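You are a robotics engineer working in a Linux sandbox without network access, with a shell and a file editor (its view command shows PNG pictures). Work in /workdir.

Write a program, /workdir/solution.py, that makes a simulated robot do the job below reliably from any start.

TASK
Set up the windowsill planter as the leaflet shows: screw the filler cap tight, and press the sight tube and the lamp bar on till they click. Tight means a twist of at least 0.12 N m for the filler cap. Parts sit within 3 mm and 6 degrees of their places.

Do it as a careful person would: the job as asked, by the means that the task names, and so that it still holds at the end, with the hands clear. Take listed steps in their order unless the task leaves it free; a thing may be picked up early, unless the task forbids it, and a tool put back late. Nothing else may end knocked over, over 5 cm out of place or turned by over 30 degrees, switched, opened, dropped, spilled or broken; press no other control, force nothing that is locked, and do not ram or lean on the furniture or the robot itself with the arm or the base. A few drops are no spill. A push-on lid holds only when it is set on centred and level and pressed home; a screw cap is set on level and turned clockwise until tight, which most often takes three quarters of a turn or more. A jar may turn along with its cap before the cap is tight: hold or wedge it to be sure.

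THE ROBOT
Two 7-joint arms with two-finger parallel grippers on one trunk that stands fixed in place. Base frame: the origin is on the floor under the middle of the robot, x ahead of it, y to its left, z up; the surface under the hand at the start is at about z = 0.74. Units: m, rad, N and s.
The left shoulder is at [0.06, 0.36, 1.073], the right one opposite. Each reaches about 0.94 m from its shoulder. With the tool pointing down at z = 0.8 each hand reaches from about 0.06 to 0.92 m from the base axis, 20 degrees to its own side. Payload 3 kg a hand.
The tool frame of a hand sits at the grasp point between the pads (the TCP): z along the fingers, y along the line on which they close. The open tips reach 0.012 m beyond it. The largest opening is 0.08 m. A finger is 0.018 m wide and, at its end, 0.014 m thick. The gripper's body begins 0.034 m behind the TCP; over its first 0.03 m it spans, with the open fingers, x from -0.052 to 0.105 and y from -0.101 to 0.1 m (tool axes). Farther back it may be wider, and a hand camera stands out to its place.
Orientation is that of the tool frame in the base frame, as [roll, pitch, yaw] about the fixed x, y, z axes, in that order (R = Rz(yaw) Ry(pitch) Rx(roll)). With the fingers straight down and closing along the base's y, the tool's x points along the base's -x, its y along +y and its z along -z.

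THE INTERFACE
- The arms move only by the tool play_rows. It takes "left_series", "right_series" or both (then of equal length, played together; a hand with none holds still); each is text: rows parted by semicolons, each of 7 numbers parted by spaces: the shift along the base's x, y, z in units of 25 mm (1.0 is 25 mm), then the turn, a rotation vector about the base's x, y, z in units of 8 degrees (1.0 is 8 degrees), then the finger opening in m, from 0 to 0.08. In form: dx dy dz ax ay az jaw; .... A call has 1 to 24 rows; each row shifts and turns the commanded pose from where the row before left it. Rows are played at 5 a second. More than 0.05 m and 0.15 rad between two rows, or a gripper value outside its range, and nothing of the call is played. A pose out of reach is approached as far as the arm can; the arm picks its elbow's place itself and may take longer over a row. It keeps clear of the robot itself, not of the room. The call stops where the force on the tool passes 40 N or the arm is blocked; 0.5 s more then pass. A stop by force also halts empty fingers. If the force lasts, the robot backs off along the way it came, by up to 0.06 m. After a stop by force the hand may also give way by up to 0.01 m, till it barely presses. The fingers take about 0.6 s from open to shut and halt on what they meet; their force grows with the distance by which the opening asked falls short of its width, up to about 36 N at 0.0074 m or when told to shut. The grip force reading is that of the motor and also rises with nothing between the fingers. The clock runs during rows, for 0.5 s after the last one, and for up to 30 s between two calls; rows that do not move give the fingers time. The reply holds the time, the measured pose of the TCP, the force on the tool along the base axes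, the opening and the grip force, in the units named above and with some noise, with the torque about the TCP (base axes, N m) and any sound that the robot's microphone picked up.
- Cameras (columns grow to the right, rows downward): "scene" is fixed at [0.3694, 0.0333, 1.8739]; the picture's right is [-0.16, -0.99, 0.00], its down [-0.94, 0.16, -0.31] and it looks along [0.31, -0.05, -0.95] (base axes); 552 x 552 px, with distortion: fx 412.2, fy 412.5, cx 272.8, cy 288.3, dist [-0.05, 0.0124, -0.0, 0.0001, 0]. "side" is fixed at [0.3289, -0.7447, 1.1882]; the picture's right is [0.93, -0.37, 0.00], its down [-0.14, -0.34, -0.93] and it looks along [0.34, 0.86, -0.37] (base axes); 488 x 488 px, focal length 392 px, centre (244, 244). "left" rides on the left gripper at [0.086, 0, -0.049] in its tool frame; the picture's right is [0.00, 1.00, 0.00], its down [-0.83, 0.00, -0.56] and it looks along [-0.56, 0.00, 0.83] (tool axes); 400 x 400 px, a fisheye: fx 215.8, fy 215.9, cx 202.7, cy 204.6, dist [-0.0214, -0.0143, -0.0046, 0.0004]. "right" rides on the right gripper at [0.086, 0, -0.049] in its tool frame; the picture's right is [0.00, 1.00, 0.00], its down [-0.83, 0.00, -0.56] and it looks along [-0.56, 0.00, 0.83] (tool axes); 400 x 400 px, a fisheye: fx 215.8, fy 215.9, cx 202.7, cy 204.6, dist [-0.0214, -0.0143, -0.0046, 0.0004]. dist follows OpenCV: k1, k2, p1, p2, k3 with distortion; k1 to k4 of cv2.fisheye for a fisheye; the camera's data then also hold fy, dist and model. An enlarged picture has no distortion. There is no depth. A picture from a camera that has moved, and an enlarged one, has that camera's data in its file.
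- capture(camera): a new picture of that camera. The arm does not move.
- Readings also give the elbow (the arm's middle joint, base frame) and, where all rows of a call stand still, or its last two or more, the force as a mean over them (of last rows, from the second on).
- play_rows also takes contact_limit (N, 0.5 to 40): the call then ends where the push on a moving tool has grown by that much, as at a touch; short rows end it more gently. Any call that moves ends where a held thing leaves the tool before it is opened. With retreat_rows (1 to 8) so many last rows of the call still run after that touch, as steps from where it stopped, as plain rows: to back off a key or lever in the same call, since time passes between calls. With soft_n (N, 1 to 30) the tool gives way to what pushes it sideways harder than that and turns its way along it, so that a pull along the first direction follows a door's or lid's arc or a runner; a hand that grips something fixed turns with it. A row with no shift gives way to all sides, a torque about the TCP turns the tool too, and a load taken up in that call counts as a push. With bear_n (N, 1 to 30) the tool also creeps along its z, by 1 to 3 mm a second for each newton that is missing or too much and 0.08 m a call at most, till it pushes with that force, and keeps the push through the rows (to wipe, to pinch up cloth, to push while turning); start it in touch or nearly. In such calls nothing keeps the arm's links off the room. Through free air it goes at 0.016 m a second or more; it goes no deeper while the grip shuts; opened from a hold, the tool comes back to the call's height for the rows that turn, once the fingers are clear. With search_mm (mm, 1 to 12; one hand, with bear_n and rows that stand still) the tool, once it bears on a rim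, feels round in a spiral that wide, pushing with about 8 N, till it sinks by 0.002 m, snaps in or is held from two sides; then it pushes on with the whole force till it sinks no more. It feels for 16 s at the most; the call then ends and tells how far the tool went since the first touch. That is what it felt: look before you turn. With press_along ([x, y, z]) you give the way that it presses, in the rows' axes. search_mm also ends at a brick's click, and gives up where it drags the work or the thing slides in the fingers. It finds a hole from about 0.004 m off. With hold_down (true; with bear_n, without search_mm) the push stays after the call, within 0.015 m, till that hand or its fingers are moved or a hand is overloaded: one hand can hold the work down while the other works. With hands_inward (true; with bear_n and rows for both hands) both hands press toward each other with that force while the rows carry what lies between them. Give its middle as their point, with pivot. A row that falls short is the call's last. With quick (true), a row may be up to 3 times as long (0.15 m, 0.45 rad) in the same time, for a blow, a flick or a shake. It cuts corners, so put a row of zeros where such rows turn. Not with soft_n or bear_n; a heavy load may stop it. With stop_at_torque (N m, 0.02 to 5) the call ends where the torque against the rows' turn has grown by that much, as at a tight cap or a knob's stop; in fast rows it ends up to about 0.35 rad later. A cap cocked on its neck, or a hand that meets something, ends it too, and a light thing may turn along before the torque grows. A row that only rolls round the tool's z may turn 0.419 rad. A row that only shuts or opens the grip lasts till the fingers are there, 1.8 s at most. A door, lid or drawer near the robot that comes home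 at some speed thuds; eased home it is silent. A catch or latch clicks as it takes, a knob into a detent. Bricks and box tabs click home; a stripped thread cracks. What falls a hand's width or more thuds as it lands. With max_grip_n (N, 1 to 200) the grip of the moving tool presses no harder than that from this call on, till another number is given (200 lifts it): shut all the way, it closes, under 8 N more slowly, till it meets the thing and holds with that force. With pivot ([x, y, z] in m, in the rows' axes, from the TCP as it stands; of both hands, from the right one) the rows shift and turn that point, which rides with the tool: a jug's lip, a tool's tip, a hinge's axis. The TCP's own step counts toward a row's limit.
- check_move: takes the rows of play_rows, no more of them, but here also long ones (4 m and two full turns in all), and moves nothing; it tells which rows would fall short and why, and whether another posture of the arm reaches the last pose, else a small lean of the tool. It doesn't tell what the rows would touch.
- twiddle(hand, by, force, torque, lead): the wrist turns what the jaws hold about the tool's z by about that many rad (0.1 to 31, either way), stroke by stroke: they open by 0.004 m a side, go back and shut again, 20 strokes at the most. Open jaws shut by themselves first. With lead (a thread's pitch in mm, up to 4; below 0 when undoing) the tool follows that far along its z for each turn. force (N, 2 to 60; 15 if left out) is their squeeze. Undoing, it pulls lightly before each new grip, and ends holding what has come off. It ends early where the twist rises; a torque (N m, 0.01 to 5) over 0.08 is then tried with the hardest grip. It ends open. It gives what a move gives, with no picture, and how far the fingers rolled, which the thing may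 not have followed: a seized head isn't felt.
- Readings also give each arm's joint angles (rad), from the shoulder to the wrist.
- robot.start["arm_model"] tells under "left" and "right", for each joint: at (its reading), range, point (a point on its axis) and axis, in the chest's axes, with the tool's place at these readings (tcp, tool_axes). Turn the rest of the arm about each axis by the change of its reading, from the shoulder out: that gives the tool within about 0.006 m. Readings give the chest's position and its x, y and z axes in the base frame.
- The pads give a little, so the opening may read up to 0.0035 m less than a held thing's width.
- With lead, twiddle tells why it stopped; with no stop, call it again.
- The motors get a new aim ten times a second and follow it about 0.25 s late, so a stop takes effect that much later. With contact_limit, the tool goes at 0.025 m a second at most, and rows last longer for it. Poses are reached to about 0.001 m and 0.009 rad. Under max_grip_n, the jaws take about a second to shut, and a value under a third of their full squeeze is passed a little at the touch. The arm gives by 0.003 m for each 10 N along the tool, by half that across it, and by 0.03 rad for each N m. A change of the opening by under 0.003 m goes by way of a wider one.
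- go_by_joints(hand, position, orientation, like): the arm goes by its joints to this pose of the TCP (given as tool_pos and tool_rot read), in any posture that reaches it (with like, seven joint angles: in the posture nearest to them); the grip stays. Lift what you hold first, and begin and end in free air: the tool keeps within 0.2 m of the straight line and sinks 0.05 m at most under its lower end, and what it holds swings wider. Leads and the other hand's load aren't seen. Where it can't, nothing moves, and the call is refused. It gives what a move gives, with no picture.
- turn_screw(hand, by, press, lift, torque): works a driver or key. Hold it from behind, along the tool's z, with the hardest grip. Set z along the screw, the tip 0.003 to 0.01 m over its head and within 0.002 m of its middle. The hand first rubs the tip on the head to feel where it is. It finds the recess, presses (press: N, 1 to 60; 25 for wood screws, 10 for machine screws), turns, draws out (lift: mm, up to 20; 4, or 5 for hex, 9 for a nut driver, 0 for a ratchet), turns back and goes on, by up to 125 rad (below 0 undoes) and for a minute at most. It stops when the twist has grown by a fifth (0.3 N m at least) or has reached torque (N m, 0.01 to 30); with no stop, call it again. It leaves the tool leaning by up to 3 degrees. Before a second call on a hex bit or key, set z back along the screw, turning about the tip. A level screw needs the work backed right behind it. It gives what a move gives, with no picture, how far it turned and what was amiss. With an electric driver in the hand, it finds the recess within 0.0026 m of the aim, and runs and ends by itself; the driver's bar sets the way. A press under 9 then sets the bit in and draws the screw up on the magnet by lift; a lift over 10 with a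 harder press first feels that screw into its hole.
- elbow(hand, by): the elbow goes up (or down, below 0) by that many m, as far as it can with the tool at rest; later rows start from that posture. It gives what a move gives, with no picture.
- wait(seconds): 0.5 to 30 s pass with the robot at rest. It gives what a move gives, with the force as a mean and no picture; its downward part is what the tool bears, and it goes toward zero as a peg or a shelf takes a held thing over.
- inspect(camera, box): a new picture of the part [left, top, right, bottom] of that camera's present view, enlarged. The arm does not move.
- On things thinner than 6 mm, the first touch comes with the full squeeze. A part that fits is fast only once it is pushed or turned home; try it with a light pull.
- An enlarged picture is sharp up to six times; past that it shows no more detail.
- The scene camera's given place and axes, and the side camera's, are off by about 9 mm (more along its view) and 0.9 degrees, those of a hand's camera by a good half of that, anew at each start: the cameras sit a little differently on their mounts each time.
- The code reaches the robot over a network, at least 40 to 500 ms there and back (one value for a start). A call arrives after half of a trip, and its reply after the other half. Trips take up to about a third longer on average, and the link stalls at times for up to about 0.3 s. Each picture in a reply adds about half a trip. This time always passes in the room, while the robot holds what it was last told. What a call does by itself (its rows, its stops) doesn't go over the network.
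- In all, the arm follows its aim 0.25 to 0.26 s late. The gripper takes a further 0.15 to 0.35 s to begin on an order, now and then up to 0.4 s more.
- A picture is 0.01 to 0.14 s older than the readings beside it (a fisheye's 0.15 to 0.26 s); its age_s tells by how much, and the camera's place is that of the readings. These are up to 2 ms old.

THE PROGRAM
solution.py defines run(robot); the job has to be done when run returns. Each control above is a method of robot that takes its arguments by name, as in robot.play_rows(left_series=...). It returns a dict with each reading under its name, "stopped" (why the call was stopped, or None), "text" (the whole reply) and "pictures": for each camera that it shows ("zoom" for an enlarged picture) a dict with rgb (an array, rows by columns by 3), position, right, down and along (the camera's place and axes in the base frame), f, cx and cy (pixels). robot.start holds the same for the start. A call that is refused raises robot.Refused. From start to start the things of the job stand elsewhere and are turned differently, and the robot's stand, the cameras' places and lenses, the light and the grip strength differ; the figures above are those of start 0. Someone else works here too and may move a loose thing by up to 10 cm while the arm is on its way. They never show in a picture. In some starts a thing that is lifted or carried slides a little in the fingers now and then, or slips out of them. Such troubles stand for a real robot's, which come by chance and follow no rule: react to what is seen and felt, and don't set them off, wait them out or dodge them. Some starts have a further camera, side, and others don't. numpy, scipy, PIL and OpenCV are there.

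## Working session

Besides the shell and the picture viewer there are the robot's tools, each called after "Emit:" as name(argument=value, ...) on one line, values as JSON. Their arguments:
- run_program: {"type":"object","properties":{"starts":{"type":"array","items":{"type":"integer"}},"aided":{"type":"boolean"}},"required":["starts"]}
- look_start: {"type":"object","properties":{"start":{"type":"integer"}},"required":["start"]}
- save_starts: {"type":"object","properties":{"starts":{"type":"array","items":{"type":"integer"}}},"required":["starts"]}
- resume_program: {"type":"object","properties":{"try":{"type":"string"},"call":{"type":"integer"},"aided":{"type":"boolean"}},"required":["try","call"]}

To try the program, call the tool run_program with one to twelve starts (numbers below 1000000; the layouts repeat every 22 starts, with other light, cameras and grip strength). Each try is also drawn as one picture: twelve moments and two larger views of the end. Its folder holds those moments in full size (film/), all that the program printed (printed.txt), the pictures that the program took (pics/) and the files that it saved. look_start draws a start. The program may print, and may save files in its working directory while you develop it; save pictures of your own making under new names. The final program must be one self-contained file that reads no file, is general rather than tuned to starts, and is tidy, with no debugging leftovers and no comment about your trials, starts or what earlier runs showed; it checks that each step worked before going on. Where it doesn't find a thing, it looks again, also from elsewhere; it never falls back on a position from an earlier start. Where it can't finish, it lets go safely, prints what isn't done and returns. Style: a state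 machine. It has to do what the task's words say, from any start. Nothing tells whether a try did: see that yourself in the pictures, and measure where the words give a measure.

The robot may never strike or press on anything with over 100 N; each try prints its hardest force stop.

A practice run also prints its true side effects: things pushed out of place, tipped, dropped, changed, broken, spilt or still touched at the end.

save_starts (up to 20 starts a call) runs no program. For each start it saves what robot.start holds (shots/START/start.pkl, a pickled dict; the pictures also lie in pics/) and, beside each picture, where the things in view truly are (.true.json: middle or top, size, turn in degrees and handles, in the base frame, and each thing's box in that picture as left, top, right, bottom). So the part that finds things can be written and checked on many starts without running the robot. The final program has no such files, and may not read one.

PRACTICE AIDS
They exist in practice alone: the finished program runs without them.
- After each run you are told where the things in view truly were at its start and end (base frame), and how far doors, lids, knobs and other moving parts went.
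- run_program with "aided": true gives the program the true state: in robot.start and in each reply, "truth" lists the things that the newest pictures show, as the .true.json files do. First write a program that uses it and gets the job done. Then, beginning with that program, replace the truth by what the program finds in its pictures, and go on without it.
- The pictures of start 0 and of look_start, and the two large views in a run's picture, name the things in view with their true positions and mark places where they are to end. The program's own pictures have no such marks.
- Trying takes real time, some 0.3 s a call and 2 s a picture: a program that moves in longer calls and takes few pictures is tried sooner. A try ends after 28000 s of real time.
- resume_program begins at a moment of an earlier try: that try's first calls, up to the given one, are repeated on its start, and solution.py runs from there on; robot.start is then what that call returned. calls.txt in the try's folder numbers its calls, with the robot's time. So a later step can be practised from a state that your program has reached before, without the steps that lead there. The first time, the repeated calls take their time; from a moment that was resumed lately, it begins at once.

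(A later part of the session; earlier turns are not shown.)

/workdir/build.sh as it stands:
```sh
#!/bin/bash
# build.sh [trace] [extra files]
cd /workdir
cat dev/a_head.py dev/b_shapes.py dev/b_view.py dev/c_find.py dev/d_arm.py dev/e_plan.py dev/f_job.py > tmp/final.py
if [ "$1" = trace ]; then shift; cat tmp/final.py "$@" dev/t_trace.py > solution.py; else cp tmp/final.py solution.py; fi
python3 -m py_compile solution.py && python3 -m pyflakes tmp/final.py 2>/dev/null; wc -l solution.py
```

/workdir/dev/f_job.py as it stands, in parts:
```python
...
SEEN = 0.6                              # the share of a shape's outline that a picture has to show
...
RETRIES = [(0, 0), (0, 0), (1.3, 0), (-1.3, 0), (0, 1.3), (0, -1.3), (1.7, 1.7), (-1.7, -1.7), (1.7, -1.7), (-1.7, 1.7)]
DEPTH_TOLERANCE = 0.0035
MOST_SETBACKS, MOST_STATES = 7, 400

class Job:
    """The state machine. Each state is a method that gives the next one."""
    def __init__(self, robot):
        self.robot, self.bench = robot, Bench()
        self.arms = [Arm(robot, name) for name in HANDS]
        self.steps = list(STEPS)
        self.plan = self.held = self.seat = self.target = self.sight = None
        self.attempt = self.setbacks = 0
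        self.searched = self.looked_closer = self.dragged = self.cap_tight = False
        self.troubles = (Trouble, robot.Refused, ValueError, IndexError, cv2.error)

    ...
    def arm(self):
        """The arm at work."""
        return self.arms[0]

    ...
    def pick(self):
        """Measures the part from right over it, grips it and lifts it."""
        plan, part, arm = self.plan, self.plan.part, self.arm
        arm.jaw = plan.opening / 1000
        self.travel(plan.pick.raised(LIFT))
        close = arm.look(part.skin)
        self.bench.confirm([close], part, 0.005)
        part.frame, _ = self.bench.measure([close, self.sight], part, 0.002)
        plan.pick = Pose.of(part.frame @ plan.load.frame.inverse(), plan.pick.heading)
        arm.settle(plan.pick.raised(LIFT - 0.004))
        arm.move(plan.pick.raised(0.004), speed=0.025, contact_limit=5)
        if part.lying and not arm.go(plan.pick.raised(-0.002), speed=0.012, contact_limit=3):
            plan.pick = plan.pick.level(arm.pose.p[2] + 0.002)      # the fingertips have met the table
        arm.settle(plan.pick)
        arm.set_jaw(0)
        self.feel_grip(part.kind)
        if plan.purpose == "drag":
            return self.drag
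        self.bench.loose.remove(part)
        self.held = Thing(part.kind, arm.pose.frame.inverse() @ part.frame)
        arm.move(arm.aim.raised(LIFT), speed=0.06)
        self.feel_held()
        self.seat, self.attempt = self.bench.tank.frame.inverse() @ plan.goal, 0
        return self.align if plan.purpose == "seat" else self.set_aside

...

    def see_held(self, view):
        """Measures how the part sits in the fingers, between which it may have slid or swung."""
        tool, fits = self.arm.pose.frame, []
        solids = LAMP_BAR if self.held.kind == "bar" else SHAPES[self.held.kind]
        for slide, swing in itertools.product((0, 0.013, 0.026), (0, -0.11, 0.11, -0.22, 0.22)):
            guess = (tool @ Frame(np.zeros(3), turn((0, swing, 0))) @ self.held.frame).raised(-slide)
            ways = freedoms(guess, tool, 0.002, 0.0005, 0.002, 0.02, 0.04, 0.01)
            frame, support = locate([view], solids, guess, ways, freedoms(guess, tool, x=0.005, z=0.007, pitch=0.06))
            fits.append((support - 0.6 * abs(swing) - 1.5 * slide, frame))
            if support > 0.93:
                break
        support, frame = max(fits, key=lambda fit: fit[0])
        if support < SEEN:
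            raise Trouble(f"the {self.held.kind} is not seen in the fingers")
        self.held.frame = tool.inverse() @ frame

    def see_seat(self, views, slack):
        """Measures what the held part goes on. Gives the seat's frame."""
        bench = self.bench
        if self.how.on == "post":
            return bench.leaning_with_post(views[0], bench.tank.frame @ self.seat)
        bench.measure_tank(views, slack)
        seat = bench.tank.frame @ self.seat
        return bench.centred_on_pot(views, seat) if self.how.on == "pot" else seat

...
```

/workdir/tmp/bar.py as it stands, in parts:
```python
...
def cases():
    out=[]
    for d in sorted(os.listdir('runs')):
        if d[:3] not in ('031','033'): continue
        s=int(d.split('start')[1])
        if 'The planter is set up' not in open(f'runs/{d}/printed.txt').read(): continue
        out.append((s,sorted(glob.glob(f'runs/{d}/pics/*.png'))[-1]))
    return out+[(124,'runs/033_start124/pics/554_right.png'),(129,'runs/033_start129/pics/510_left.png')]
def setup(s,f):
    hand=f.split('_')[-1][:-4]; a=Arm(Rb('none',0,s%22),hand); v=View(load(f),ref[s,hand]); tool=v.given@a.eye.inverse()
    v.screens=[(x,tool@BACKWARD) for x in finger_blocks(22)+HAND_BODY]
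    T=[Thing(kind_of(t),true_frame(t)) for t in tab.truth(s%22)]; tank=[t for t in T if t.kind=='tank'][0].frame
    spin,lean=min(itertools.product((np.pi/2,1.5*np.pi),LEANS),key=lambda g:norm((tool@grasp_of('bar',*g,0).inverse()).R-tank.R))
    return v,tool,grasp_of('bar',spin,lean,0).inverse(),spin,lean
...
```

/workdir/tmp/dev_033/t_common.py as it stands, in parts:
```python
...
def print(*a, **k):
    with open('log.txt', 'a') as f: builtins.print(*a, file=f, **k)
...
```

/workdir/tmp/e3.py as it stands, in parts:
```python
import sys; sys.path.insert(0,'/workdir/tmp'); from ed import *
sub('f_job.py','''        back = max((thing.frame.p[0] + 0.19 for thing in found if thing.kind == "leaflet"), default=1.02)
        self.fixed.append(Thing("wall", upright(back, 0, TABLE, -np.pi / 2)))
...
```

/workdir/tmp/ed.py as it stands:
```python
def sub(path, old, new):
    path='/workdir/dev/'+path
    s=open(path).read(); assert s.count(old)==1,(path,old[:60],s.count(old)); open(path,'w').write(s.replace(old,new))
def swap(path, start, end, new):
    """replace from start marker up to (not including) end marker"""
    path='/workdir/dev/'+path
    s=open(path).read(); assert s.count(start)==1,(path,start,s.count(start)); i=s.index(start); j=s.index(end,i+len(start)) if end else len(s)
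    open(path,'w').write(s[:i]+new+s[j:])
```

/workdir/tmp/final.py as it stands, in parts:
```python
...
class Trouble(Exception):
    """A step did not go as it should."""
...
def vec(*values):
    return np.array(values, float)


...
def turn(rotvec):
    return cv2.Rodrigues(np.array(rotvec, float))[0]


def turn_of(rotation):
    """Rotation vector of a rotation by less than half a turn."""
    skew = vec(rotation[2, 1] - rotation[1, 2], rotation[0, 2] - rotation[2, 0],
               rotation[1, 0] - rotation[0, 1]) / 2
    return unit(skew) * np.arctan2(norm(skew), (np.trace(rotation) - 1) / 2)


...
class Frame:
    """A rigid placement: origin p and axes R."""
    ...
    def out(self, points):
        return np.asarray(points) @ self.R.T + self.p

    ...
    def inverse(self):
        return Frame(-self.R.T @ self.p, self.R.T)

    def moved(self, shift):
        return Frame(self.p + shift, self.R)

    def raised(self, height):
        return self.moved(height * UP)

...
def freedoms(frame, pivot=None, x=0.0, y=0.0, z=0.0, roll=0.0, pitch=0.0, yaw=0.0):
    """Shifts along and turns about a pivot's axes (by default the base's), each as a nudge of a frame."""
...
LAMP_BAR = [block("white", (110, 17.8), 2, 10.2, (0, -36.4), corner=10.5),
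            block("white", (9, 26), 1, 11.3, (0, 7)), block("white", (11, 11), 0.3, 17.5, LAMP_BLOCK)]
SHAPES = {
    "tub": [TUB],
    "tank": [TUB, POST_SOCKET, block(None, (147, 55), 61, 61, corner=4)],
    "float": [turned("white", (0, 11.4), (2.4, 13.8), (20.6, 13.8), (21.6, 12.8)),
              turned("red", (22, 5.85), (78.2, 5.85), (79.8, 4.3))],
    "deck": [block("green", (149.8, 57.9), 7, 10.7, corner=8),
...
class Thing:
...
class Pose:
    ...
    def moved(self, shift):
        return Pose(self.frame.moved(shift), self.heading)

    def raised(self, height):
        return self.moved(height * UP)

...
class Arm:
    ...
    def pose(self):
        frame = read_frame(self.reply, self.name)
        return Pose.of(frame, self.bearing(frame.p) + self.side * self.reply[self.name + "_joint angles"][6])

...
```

View /workdir/tmp/v.png

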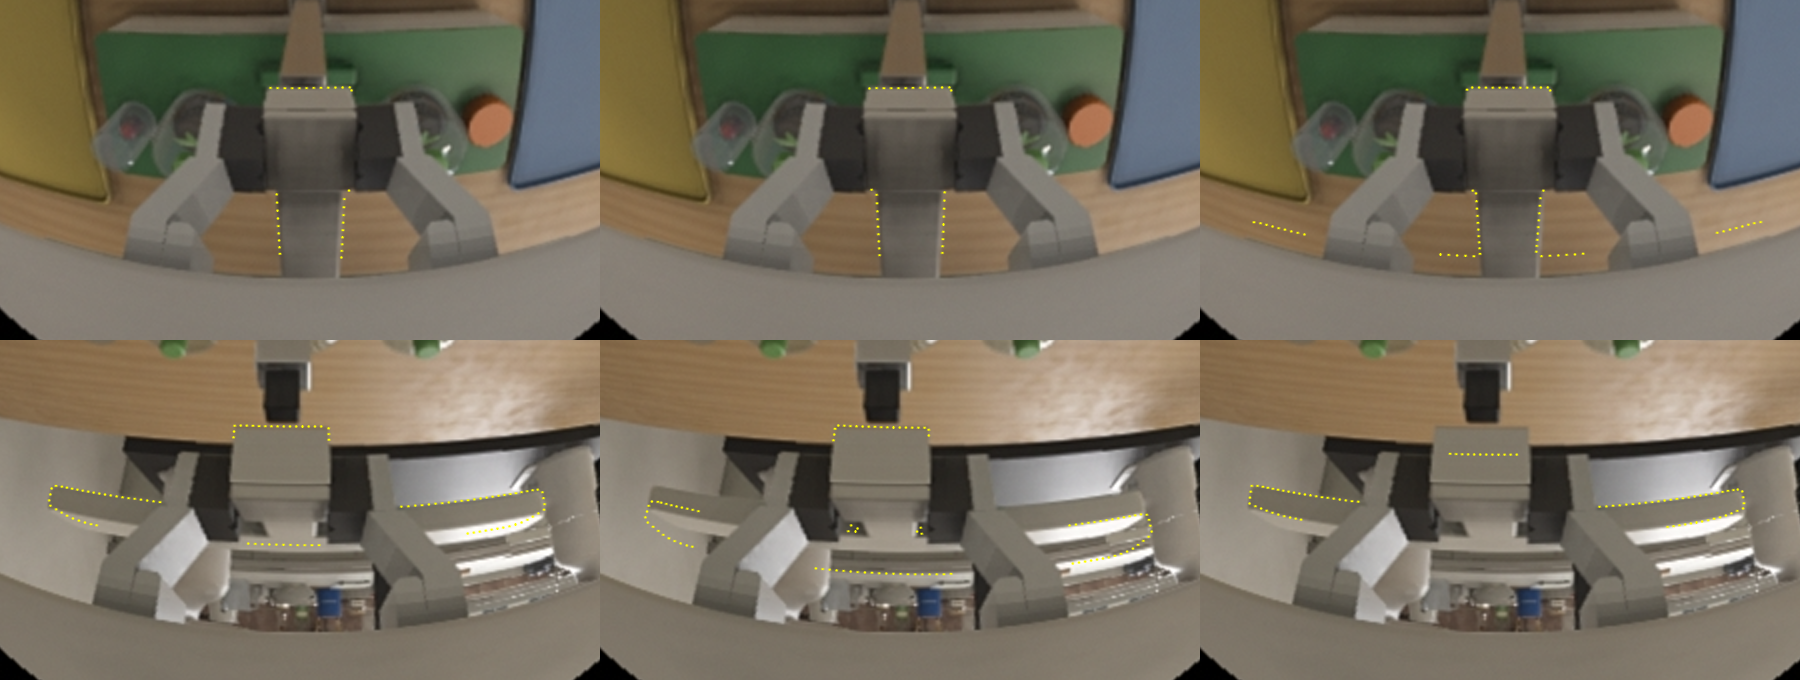

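```bash
cd /workdir; export OMP_NUM_THREADS=1; python3 - <<'E'
import sys; sys.path.insert(0,'/workdir/tmp')
from ed import *
swap('f_job.py','    def see_held(self, view):','    def see_seat(self, views, slack):','''    def see_held(self, view):
        """Measures how the part sits in the fingers, between which it may have slid or swung."""
        tool, fits = self.arm.pose.frame, []
        solids, swings, give = SHAPES[self.held.kind], SWINGS, 0.04
        if self.held.kind == "bar":
            downward = -np.sign(np.cross(tool.R[:, 1], tool.R @ self.gripped.p)[2])
            solids, swings, give = LAMP_BAR, [downward * SAGS[self.attempt]], 0.01
        for slide, swing in itertools.product(SLIDES, swings):
            guess = (tool @ Frame(np.zeros(3), turn((0, swing, 0))) @ self.gripped).raised(-slide)
            frame, support = locate([view], solids, guess, freedoms(guess, tool, 0.002, 0.0005, 0.002, 0.02, give, 0.01),
                                    freedoms(guess, tool, x=0.005, z=0.007, pitch=1.5 * give))
            fits.append((support - 0.6 * abs(swing) - 1.5 * slide, frame))
            if support > 0.93:
                break
        support, frame = max(fits, key=lambda fit: fit[0])
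        if support < SEEN:
            raise Trouble(f"the {self.held.kind} is not seen in the fingers")
        self.held.frame = tool.inverse() @ frame

''')
sub('f_job.py','''        self.held = Thing(part.kind, arm.pose.frame.inverse() @ part.frame)
''','''        self.gripped = arm.pose.frame.inverse() @ part.frame
        self.held = Thing(part.kind, self.gripped)
''')
sub('f_job.py','self.plan = self.held = self.seat','self.plan = self.held = self.gripped = self.seat')
sub('f_job.py','DEPTH_TOLERANCE = 0.0035\n','''# The lamp bar's sag in the fingers hardly shows in a picture, so each attempt takes one for granted.
SAGS = (0, 0.1, 0, 0, 0.1, 0.2, 0, 0, 0.05, 0.15)
SLIDES, SWINGS = (0, 0.013, 0.026), (0, -0.11, 0.11, -0.22, 0.22)
DEPTH_TOLERANCE = 0.0035
''')
E
grep -n "def see_seat" -B3 dev/f_job.py | head; cat > tmp/bar2.py <<'E'
import sys; sys.argv=sys.argv[:1]; exec(open('/workdir/tmp/bar.py').read())
from types import SimpleNamespace as NS
_loc=locate; last=[]
def locate(*A):
    r=_loc(*A); last.append(r[1]); return r
for s,f in cases():
    v,tool,held,spin,lean=setup(s,f); o=[]
    for seed in range(4):
        r=np.random.default_rng(seed); g=held.moved(r.normal(0,.0008,3)*(1,.4,1)); last.clear()
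        J=NS(arm=NS(pose=NS(frame=tool)),held=Thing('bar',g),gripped=g,attempt=0)
        try: Job.see_held(J,v)
        except Trouble: o.append('UNSEEN %.2f'%last[0]); continue
        b=vec(0,.0432,0); d=1000*((tool@J.held.frame).out(b)-(tool@held).out(b))@(tool@held).R
        o.append('%.2f(%+.1f %+.1f %+.1f|%+.2f)'%(last[0],*d,turn_of((J.held.frame@held.inverse()).R)[1]))
    print(s,'%.1f %+.2f'%(spin,lean),' '.join(o),flush=True)
E
timeout 200 python3 tmp/bar2.py
```

```text
523-            raise Trouble(f"the {self.held.kind} is not seen in the fingers")
524-        self.held.frame = tool.inverse() @ frame
525-
526:    def see_seat(self, views, slack):
--
622-        self.let_go()
623-        return self.check
624-
625:    def see_seated(self, part, least=0.3):
111 4.7 +0.33 1.00(+0.9 +2.6 -1.6|-0.00) 1.00(+0.9 +2.5 -1.7|-0.00) 1.00(+0.9 +2.5 -1.7|-0.00) 0.97(+0.8 +3.1 -0.7|+0.01)
112 4.7 +0.17 0.93(+0.6 -0.1 -3.3|+0.01) 0.93(+0.7 -0.0 -3.3|+0.01) 0.93(+0.6 -0.1 -3.3|+0.01) 0.92(+0.5 -0.1 -3.3|+0.01)
113 1.6 +0.00 0.91(+0.4 +1.2 -0.2|+0.01) 0.92(+0.2 +1.2 -0.1|+0.01) 0.90(+0.4 +1.2 -0.1|+0.00) 0.90(+0.6 +1.2 -0.2|+0.00)
114 1.6 +0.00 1.00(+0.7 -0.5 +0.7|-0.00) 1.00(+0.6 -0.5 +0.7|-0.00) 1.00(+0.7 -0.5 +0.7|-0.00) 1.00(+0.8 -0.5 +0.7|-0.00)
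115 1.6 +0.00 0.90(-1.0 -1.2 -1.3|+0.00) 0.91(-1.0 -1.2 -1.4|+0.00) 0.89(-0.9 -1.2 -1.2|+0.00) 0.87(+0.2 -1.2 -1.4|+0.00)
116 4.7 +0.50 1.00(-0.6 -0.3 -1.6|-0.00) 1.00(-0.5 -0.7 -2.4|-0.00) 1.00(-0.6 -0.6 -2.2|-0.00) 1.00(-0.7 -0.2 -1.3|-0.00)
117 1.6 +0.00 0.99(-0.2 -2.1 +1.6|-0.01) 0.95(-0.3 -2.2 +0.9|+0.00) 0.99(-0.2 -2.1 +1.6|-0.01) 0.99(-0.1 -2.2 +1.8|-0.01)
118 4.7 +0.33 0.96(-0.2 -3.5 -11.8|+0.02) 0.94(-0.1 -3.5 -11.8|+0.02) 0.96(-0.2 -3.5 -11.8|+0.02) 0.94(-0.3 -2.4 -9.9|+0.03)
119 1.6 -0.25 0.92(+0.2 -1.6 +2.5|+0.01) 0.95(-0.2 -1.6 +2.6|+0.01) 0.92(+0.3 -1.6 +2.7|+0.01) 0.93(+1.1 -1.6 +2.5|+0.01)
120 1.6 +0.00 0.95(-0.1 +1.9 -0.2|+0.00) 0.93(-0.3 +1.9 -0.2|+0.00) 0.96(-0.0 +1.9 -0.1|+0.00) 0.90(+0.5 +1.9 -0.1|+0.00)
122 4.7 +0.17 0.77(+0.2 +0.8 -4.5|-0.00) 0.72(+0.5 +0.5 -5.2|-0.01) 0.78(+0.1 +1.0 -4.4|-0.00) 0.72(-0.8 -0.7 -6.4|-0.02)
123 1.6 +0.00 0.86(+0.2 +0.2 -0.8|+0.00) 0.91(+0.0 +0.2 -0.7|+0.00) 0.84(+0.3 +0.2 -0.7|+0.00) 0.92(+1.2 +0.2 -0.8|+0.00)
124 1.6 -0.25 0.93(-0.1 +2.3 +0.6|+0.01) 0.92(-0.3 +2.3 +0.6|+0.01) 0.93(+0.0 +2.3 +0.6|+0.01) 0.90(+1.0 +2.3 +0.5|+0.01)
125 1.6 +0.00 1.00(-0.9 -1.6 -1.2|-0.00) 1.00(-1.0 -1.6 -1.2|-0.00) 1.00(-0.9 -1.6 -1.2|-0.00) 1.00(-0.7 -1.6 -1.2|-0.00)
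126 1.6 +0.00 0.89(+0.8 -0.1 +0.3|-0.00) 0.89(+0.7 -0.1 +0.4|-0.00) 0.90(+0.8 -0.1 +0.4|-0.00) 0.89(+1.1 -0.1 +0.4|-0.00)
127 1.6 -0.25 0.94(-0.2 -0.1 +1.2|+0.01) 0.93(-0.3 -0.1 +1.3|+0.01) 0.96(+0.2 -0.1 +1.3|+0.01) 0.94(+0.9 -0.1 +1.2|+0.01)
128 4.7 +0.17 0.72(+1.0 +1.5 -0.5|-0.01) 0.72(+1.0 +1.5 -0.4|-0.01) 0.72(+1.0 +1.5 -0.4|-0.01) UNSEEN 0.59
129 4.7 +0.50 0.80(+0.0 +0.8 -2.9|-0.03) 0.94(+0.7 +2.4 +0.5|+0.01) 0.81(-0.1 +1.7 -0.9|-0.01) 0.80(-0.1 +1.0 -2.6|-0.02)
130 4.7 +0.50 0.97(-0.3 +2.0 -1.3|-0.00) 0.94(-0.3 +2.0 -1.2|-0.00) 0.97(-0.3 +2.1 -1.2|-0.00) 0.97(-0.4 +2.1 -1.1|+0.00)
132 1.6 +0.00 0.93(+0.1 -0.2 -1.0|+0.00) 0.93(-0.1 -0.2 -1.0|+0.00) 0.92(+0.1 -0.2 -0.9|+0.00) 0.94(+1.0 -0.2 -0.9|+0.00)
143 4.7 +0.50 0.96(-0.4 +0.1 -1.8|-0.00) 0.96(-0.4 +0.1 -1.7|-0.00) 0.96(-0.4 +0.1 -1.6|-0.00) 0.96(-0.5 +0.3 -1.3|-0.00)
124 4.7 +0.50 0.97(+0.2 +0.1 -0.6|-0.00) 0.97(+0.4 +0.2 -0.4|+0.00) 0.97(+0.3 +0.2 -0.3|+0.00) 0.97(+0.1 +0.2 -0.4|-0.00)
129 4.7 -0.25 UNSEEN 0.57 UNSEEN 0.57 UNSEEN 0.58 UNSEEN 0.58
```

```bash
cd /workdir; export OMP_NUM_THREADS=1; python3 - <<'E'
import sys; sys.path.insert(0,'/workdir/tmp')
from ed import *
sub('f_job.py','''        if support < SEEN:
            raise Trouble(f"the {self.held.kind} is not seen in the fingers")''','''        if support < SEEN - 0.1:
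            raise Trouble(f"the {self.held.kind} is not seen in the fingers")''')
sub('f_job.py','''            frame, support = locate([view], solids, guess, freedoms(guess, tool, 0.002, 0.0005, 0.002, 0.02, give, 0.01),
                                    freedoms(guess, tool, x=0.005, z=0.007, pitch=1.5 * give))
''','''            ways = freedoms(guess, tool, 0.002, 0.0005, 0.002, 0.02, give, 0.01)
            slack = freedoms(guess, tool, x=0.005, z=0.007, pitch=1.5 * give)
            frame, support = locate([view], solids, guess, ways, slack)
''')
E
cat > tmp/bar3.py <<'E'
import sys; sys.argv=sys.argv[:1]; exec(open('/workdir/tmp/bar.py').read())
from types import SimpleNamespace as NS
for s,f in cases()[1:3]+cases()[-2:]:
    v,tool,held,spin,lean=setup(s,f); o=[]
    for att in (0,1,5):
        J=NS(arm=NS(pose=NS(frame=tool)),held=Thing('bar',held),gripped=held,attempt=att)
        try: Job.see_held(J,v)
        except Trouble: o.append('UNSEEN'); continue
        z=lambda F,b:(tool@F).out(b); b=vec(0,.0432,0); l=vec(0,-.036,0)
        o.append('block %s lamp dz %+.1f'%(1000*(z(J.held.frame,b)-z(held,b)),1000*(z(J.held.frame,l)-z(held,l))[2]))
    print(s,'%.1f %+.2f'%(spin,lean),' | '.join(o),flush=True)
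E
timeout 200 python3 tmp/bar3.py; ./build.sh; python3 tmp/lint.py | tail -4; awk 'length>120' tmp/final.py; python3 - <<'E'
from PIL import Image
d='runs/033_start126/pics/'
ims=[Image.open(d+f).convert('RGB').resize((480,480)) for f in '492_right.png 494_right.png 511_right.png 515_right.png'.split()]
W=Image.new('RGB',(1920,480))
for i,im in enumerate(ims): W.paste(im,(480*i,0))
W.save('tmp/v.png')
E
```

```text
112 4.7 +0.17 block [-0.03 -0.64 -3.26] lamp dz -4.1 | block [ 6.16 -0.21  4.05] lamp dz -1.7 | UNSEEN
113 1.6 +0.00 block [ 1.23 -0.35 -0.13] lamp dz +0.3 | block [ 1.39 -0.02  6.81] lamp dz -0.2 | UNSEEN
124 4.7 +0.50 block [ 0.16 -0.32 -0.39] lamp dz -0.4 | block [-0.17  0.17 -2.55] lamp dz -10.8 | block [-5.11 -0.2   4.83] lamp dz -9.7
129 4.7 -0.25 block [ 0.26 -0.08 -1.05] lamp dz -1.9 | block [0.63 0.01 5.08] lamp dz -3.5 | UNSEEN
2023 solution.py
unused globals ['run']
unused attrs []
unknown attrs set()
long lines []
```

View /workdir/tmp/v.png

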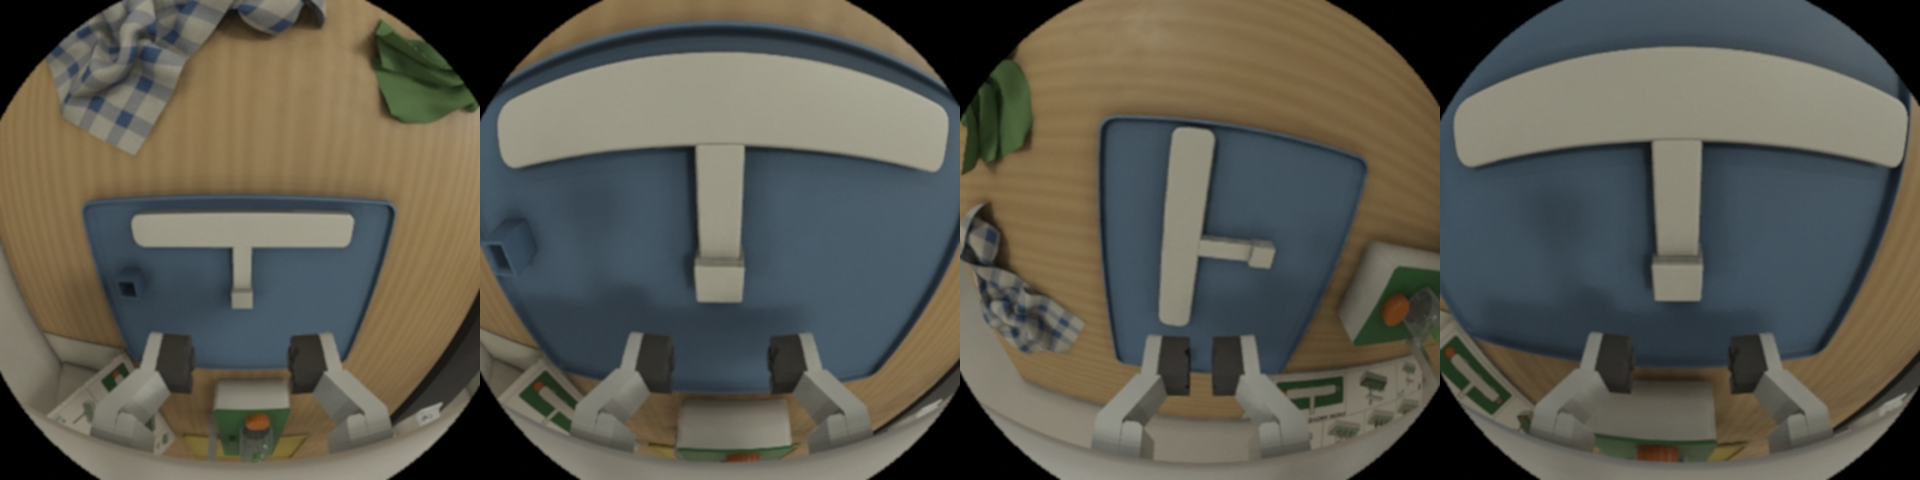

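```bash
cd /workdir; for f in runs/0[23]*/log.txt; do awk -v f=$f '/^pick.* bar/{b=1} b&&/sink short/{n++; s=s" "$3} b&&/held moved/{for(i=1;i<=NF;i++) if($i=="tilt") s=s" t"$(i+1)} END{if(n>1) print f,s; else if(n==1) print "one"}' $f; done | sort | uniq -c | cut -c1-220
```

```text
     16 one
      1 runs/025_start66/log.txt  t0.5/0 0.6 t0.8/1 0.9
      1 runs/025_start67/log.txt  t2.1/0 13.0 t0.2/2 12.3 t2.2/3 10.4 t0.4/5 9.8 t0.0/5 9.9 t0.2/5 9.7 t0.5/5 10.2 t0.3/5 -2.0 t2.4/5 11.7 t0.2/3 -0.5
      1 runs/025_start78/log.txt  t1.9/0 12.9 t4.0/6 10.4 t0.2/2 11.1 t0.3/2 11.0 t0.1/2 11.0 t0.2/2 11.0 t0.3/2 11.3 t0.2/2 11.1 t0.2/2 11.4 t0.4/2 11.4 t1.0/2 1.5
      1 runs/028_start86/log.txt  t0.3/0 0.3 t0.5/0 1.3
      1 runs/028_start88/log.txt  t0.4/0 0.3 t3.7/0 -2.9
```

```bash
cd /workdir; grep -n "SAGS" dev/f_job.py; for s in 028_start86 028_start88; do echo == $s; awk '/^pick.* bar/{b=1} b' runs/$s/log.txt | grep -v "fit \|found" | cut -c1-150 | head -24; done
```

```text
233:SAGS = (0, 0.1, 0, 0, 0.1, 0.2, 0, 0, 0.05, 0.15)
513:            solids, swings, give = LAMP_BAR, [downward * SAGS[self.attempt]], 0.01
== 028_start86
pick t=1015 #494 cpu 130 bar
  width 21.7
set_aside t=1028 #502 cpu 131 bar
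   held moved [-0.5  0.2 -0.2] turn 0.2 w 21.7 err [ 0.5 -0.2 -0.1] tilt 0.3/0 yaw -0.1
     #506 the force on the tool changed by as much as was asked; the commanded p   F [-0.2 -0.6 -1.2] z0.7554
  sink short 0.3 try 0 off [-0.8 -0.3] F [-0.2 -0.6 -1.2]
choose t=1041 #508 cpu 131 bar
  plan bar left worth 3.02 at 0.460,-0.100 h -0.00 lean -0.00 -> h -0.00 open 36 
  plan bar left worth 3.17 at 0.460,-0.101 h -0.00 lean -0.00 -> h -0.00 open 36 
pick t=1053 #512 cpu 132 bar
  width 21.8
align t=1068 #521 cpu 133 bar
   held moved [ 0.1  0.4 -0.6] turn 0.4 w 21.8 err [ 1.  -0.2  1.1] tilt 0.5/0 yaw -0.1
     #529 the force on the tool changed by as much as was asked; the commanded p snap  F [-0.6  0.5 -1.2] z0.9514
  sink short 1.3 try 0 off [ 0.3 -0.7] F [-0.6  0.5 -1.2]
choose t=1091 #534 cpu 134 
finish t=1091 #534 cpu 134 
PRINT The planter is set up.
END t=1096 calls 536 cpu 134
== 028_start88
pick t=938 #513 cpu 109 bar
  width 21.9
set_aside t=950 #521 cpu 110 bar
   held moved [-0.1 -0.3 -0.1] turn 0.4 w 21.9 err [-0.2  0.6  0.3] tilt 0.4/0 yaw 0.1
     #526 the force on the tool changed by as much as was asked; the commanded p   F [ 1.   0.2 -0.1] z0.7537
  sink short 0.3 try 0 off [ 1.3 -1. ] F [ 1.   0.2 -0.1]
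choose t=963 #528 cpu 110 bar
  plan bar left worth 3.02 at 0.460,-0.000 h 0.00 lean -0.00 -> h -0.06 open 36 
  plan bar left worth 3.17 at 0.461,-0.002 h 0.00 lean -0.00 -> h -0.06 open 36 
pick t=974 #531 cpu 111 bar
  width 21.6
align t=988 #540 cpu 112 bar
   held moved [0.4 0.  1.4] turn 3.8 w 21.6 err [ 0.4  0.  -1.2] tilt 3.7/0 yaw -0.3
  sink short -2.9 try 0 off [ 0.5 -0.3] F [-0.5  0.3  0.2]
     #547  snap  F [-2.3  0.4  3.6] z0.9496
choose t=1007 #552 cpu 113 
finish t=1007 #552 cpu 113 
PRINT The planter is set up.
END t=1012 calls 554 cpu 113
```

```bash
cd /workdir; python3 - <<'E'
import sys; sys.path.insert(0,'/workdir/tmp')
from ed import *
sub('f_job.py','SAGS = (0, 0.1, 0, 0, 0.1, 0.2, 0, 0, 0.05, 0.15)','SAGS = (0, 0, 0.1, 0, 0.05, 0, 0.1, 0, 0.15, -0.05)')
E
./build.sh; python3 tmp/lint.py | tail -4; cmp solution.py tmp/final.py && cp solution.py tmp/solution_036.py; rm -rf tmp/dev_036; cp -r dev tmp/dev_036
```

```text
2023 solution.py
unused globals ['run']
unused attrs []
unknown attrs set()
long lines []
```

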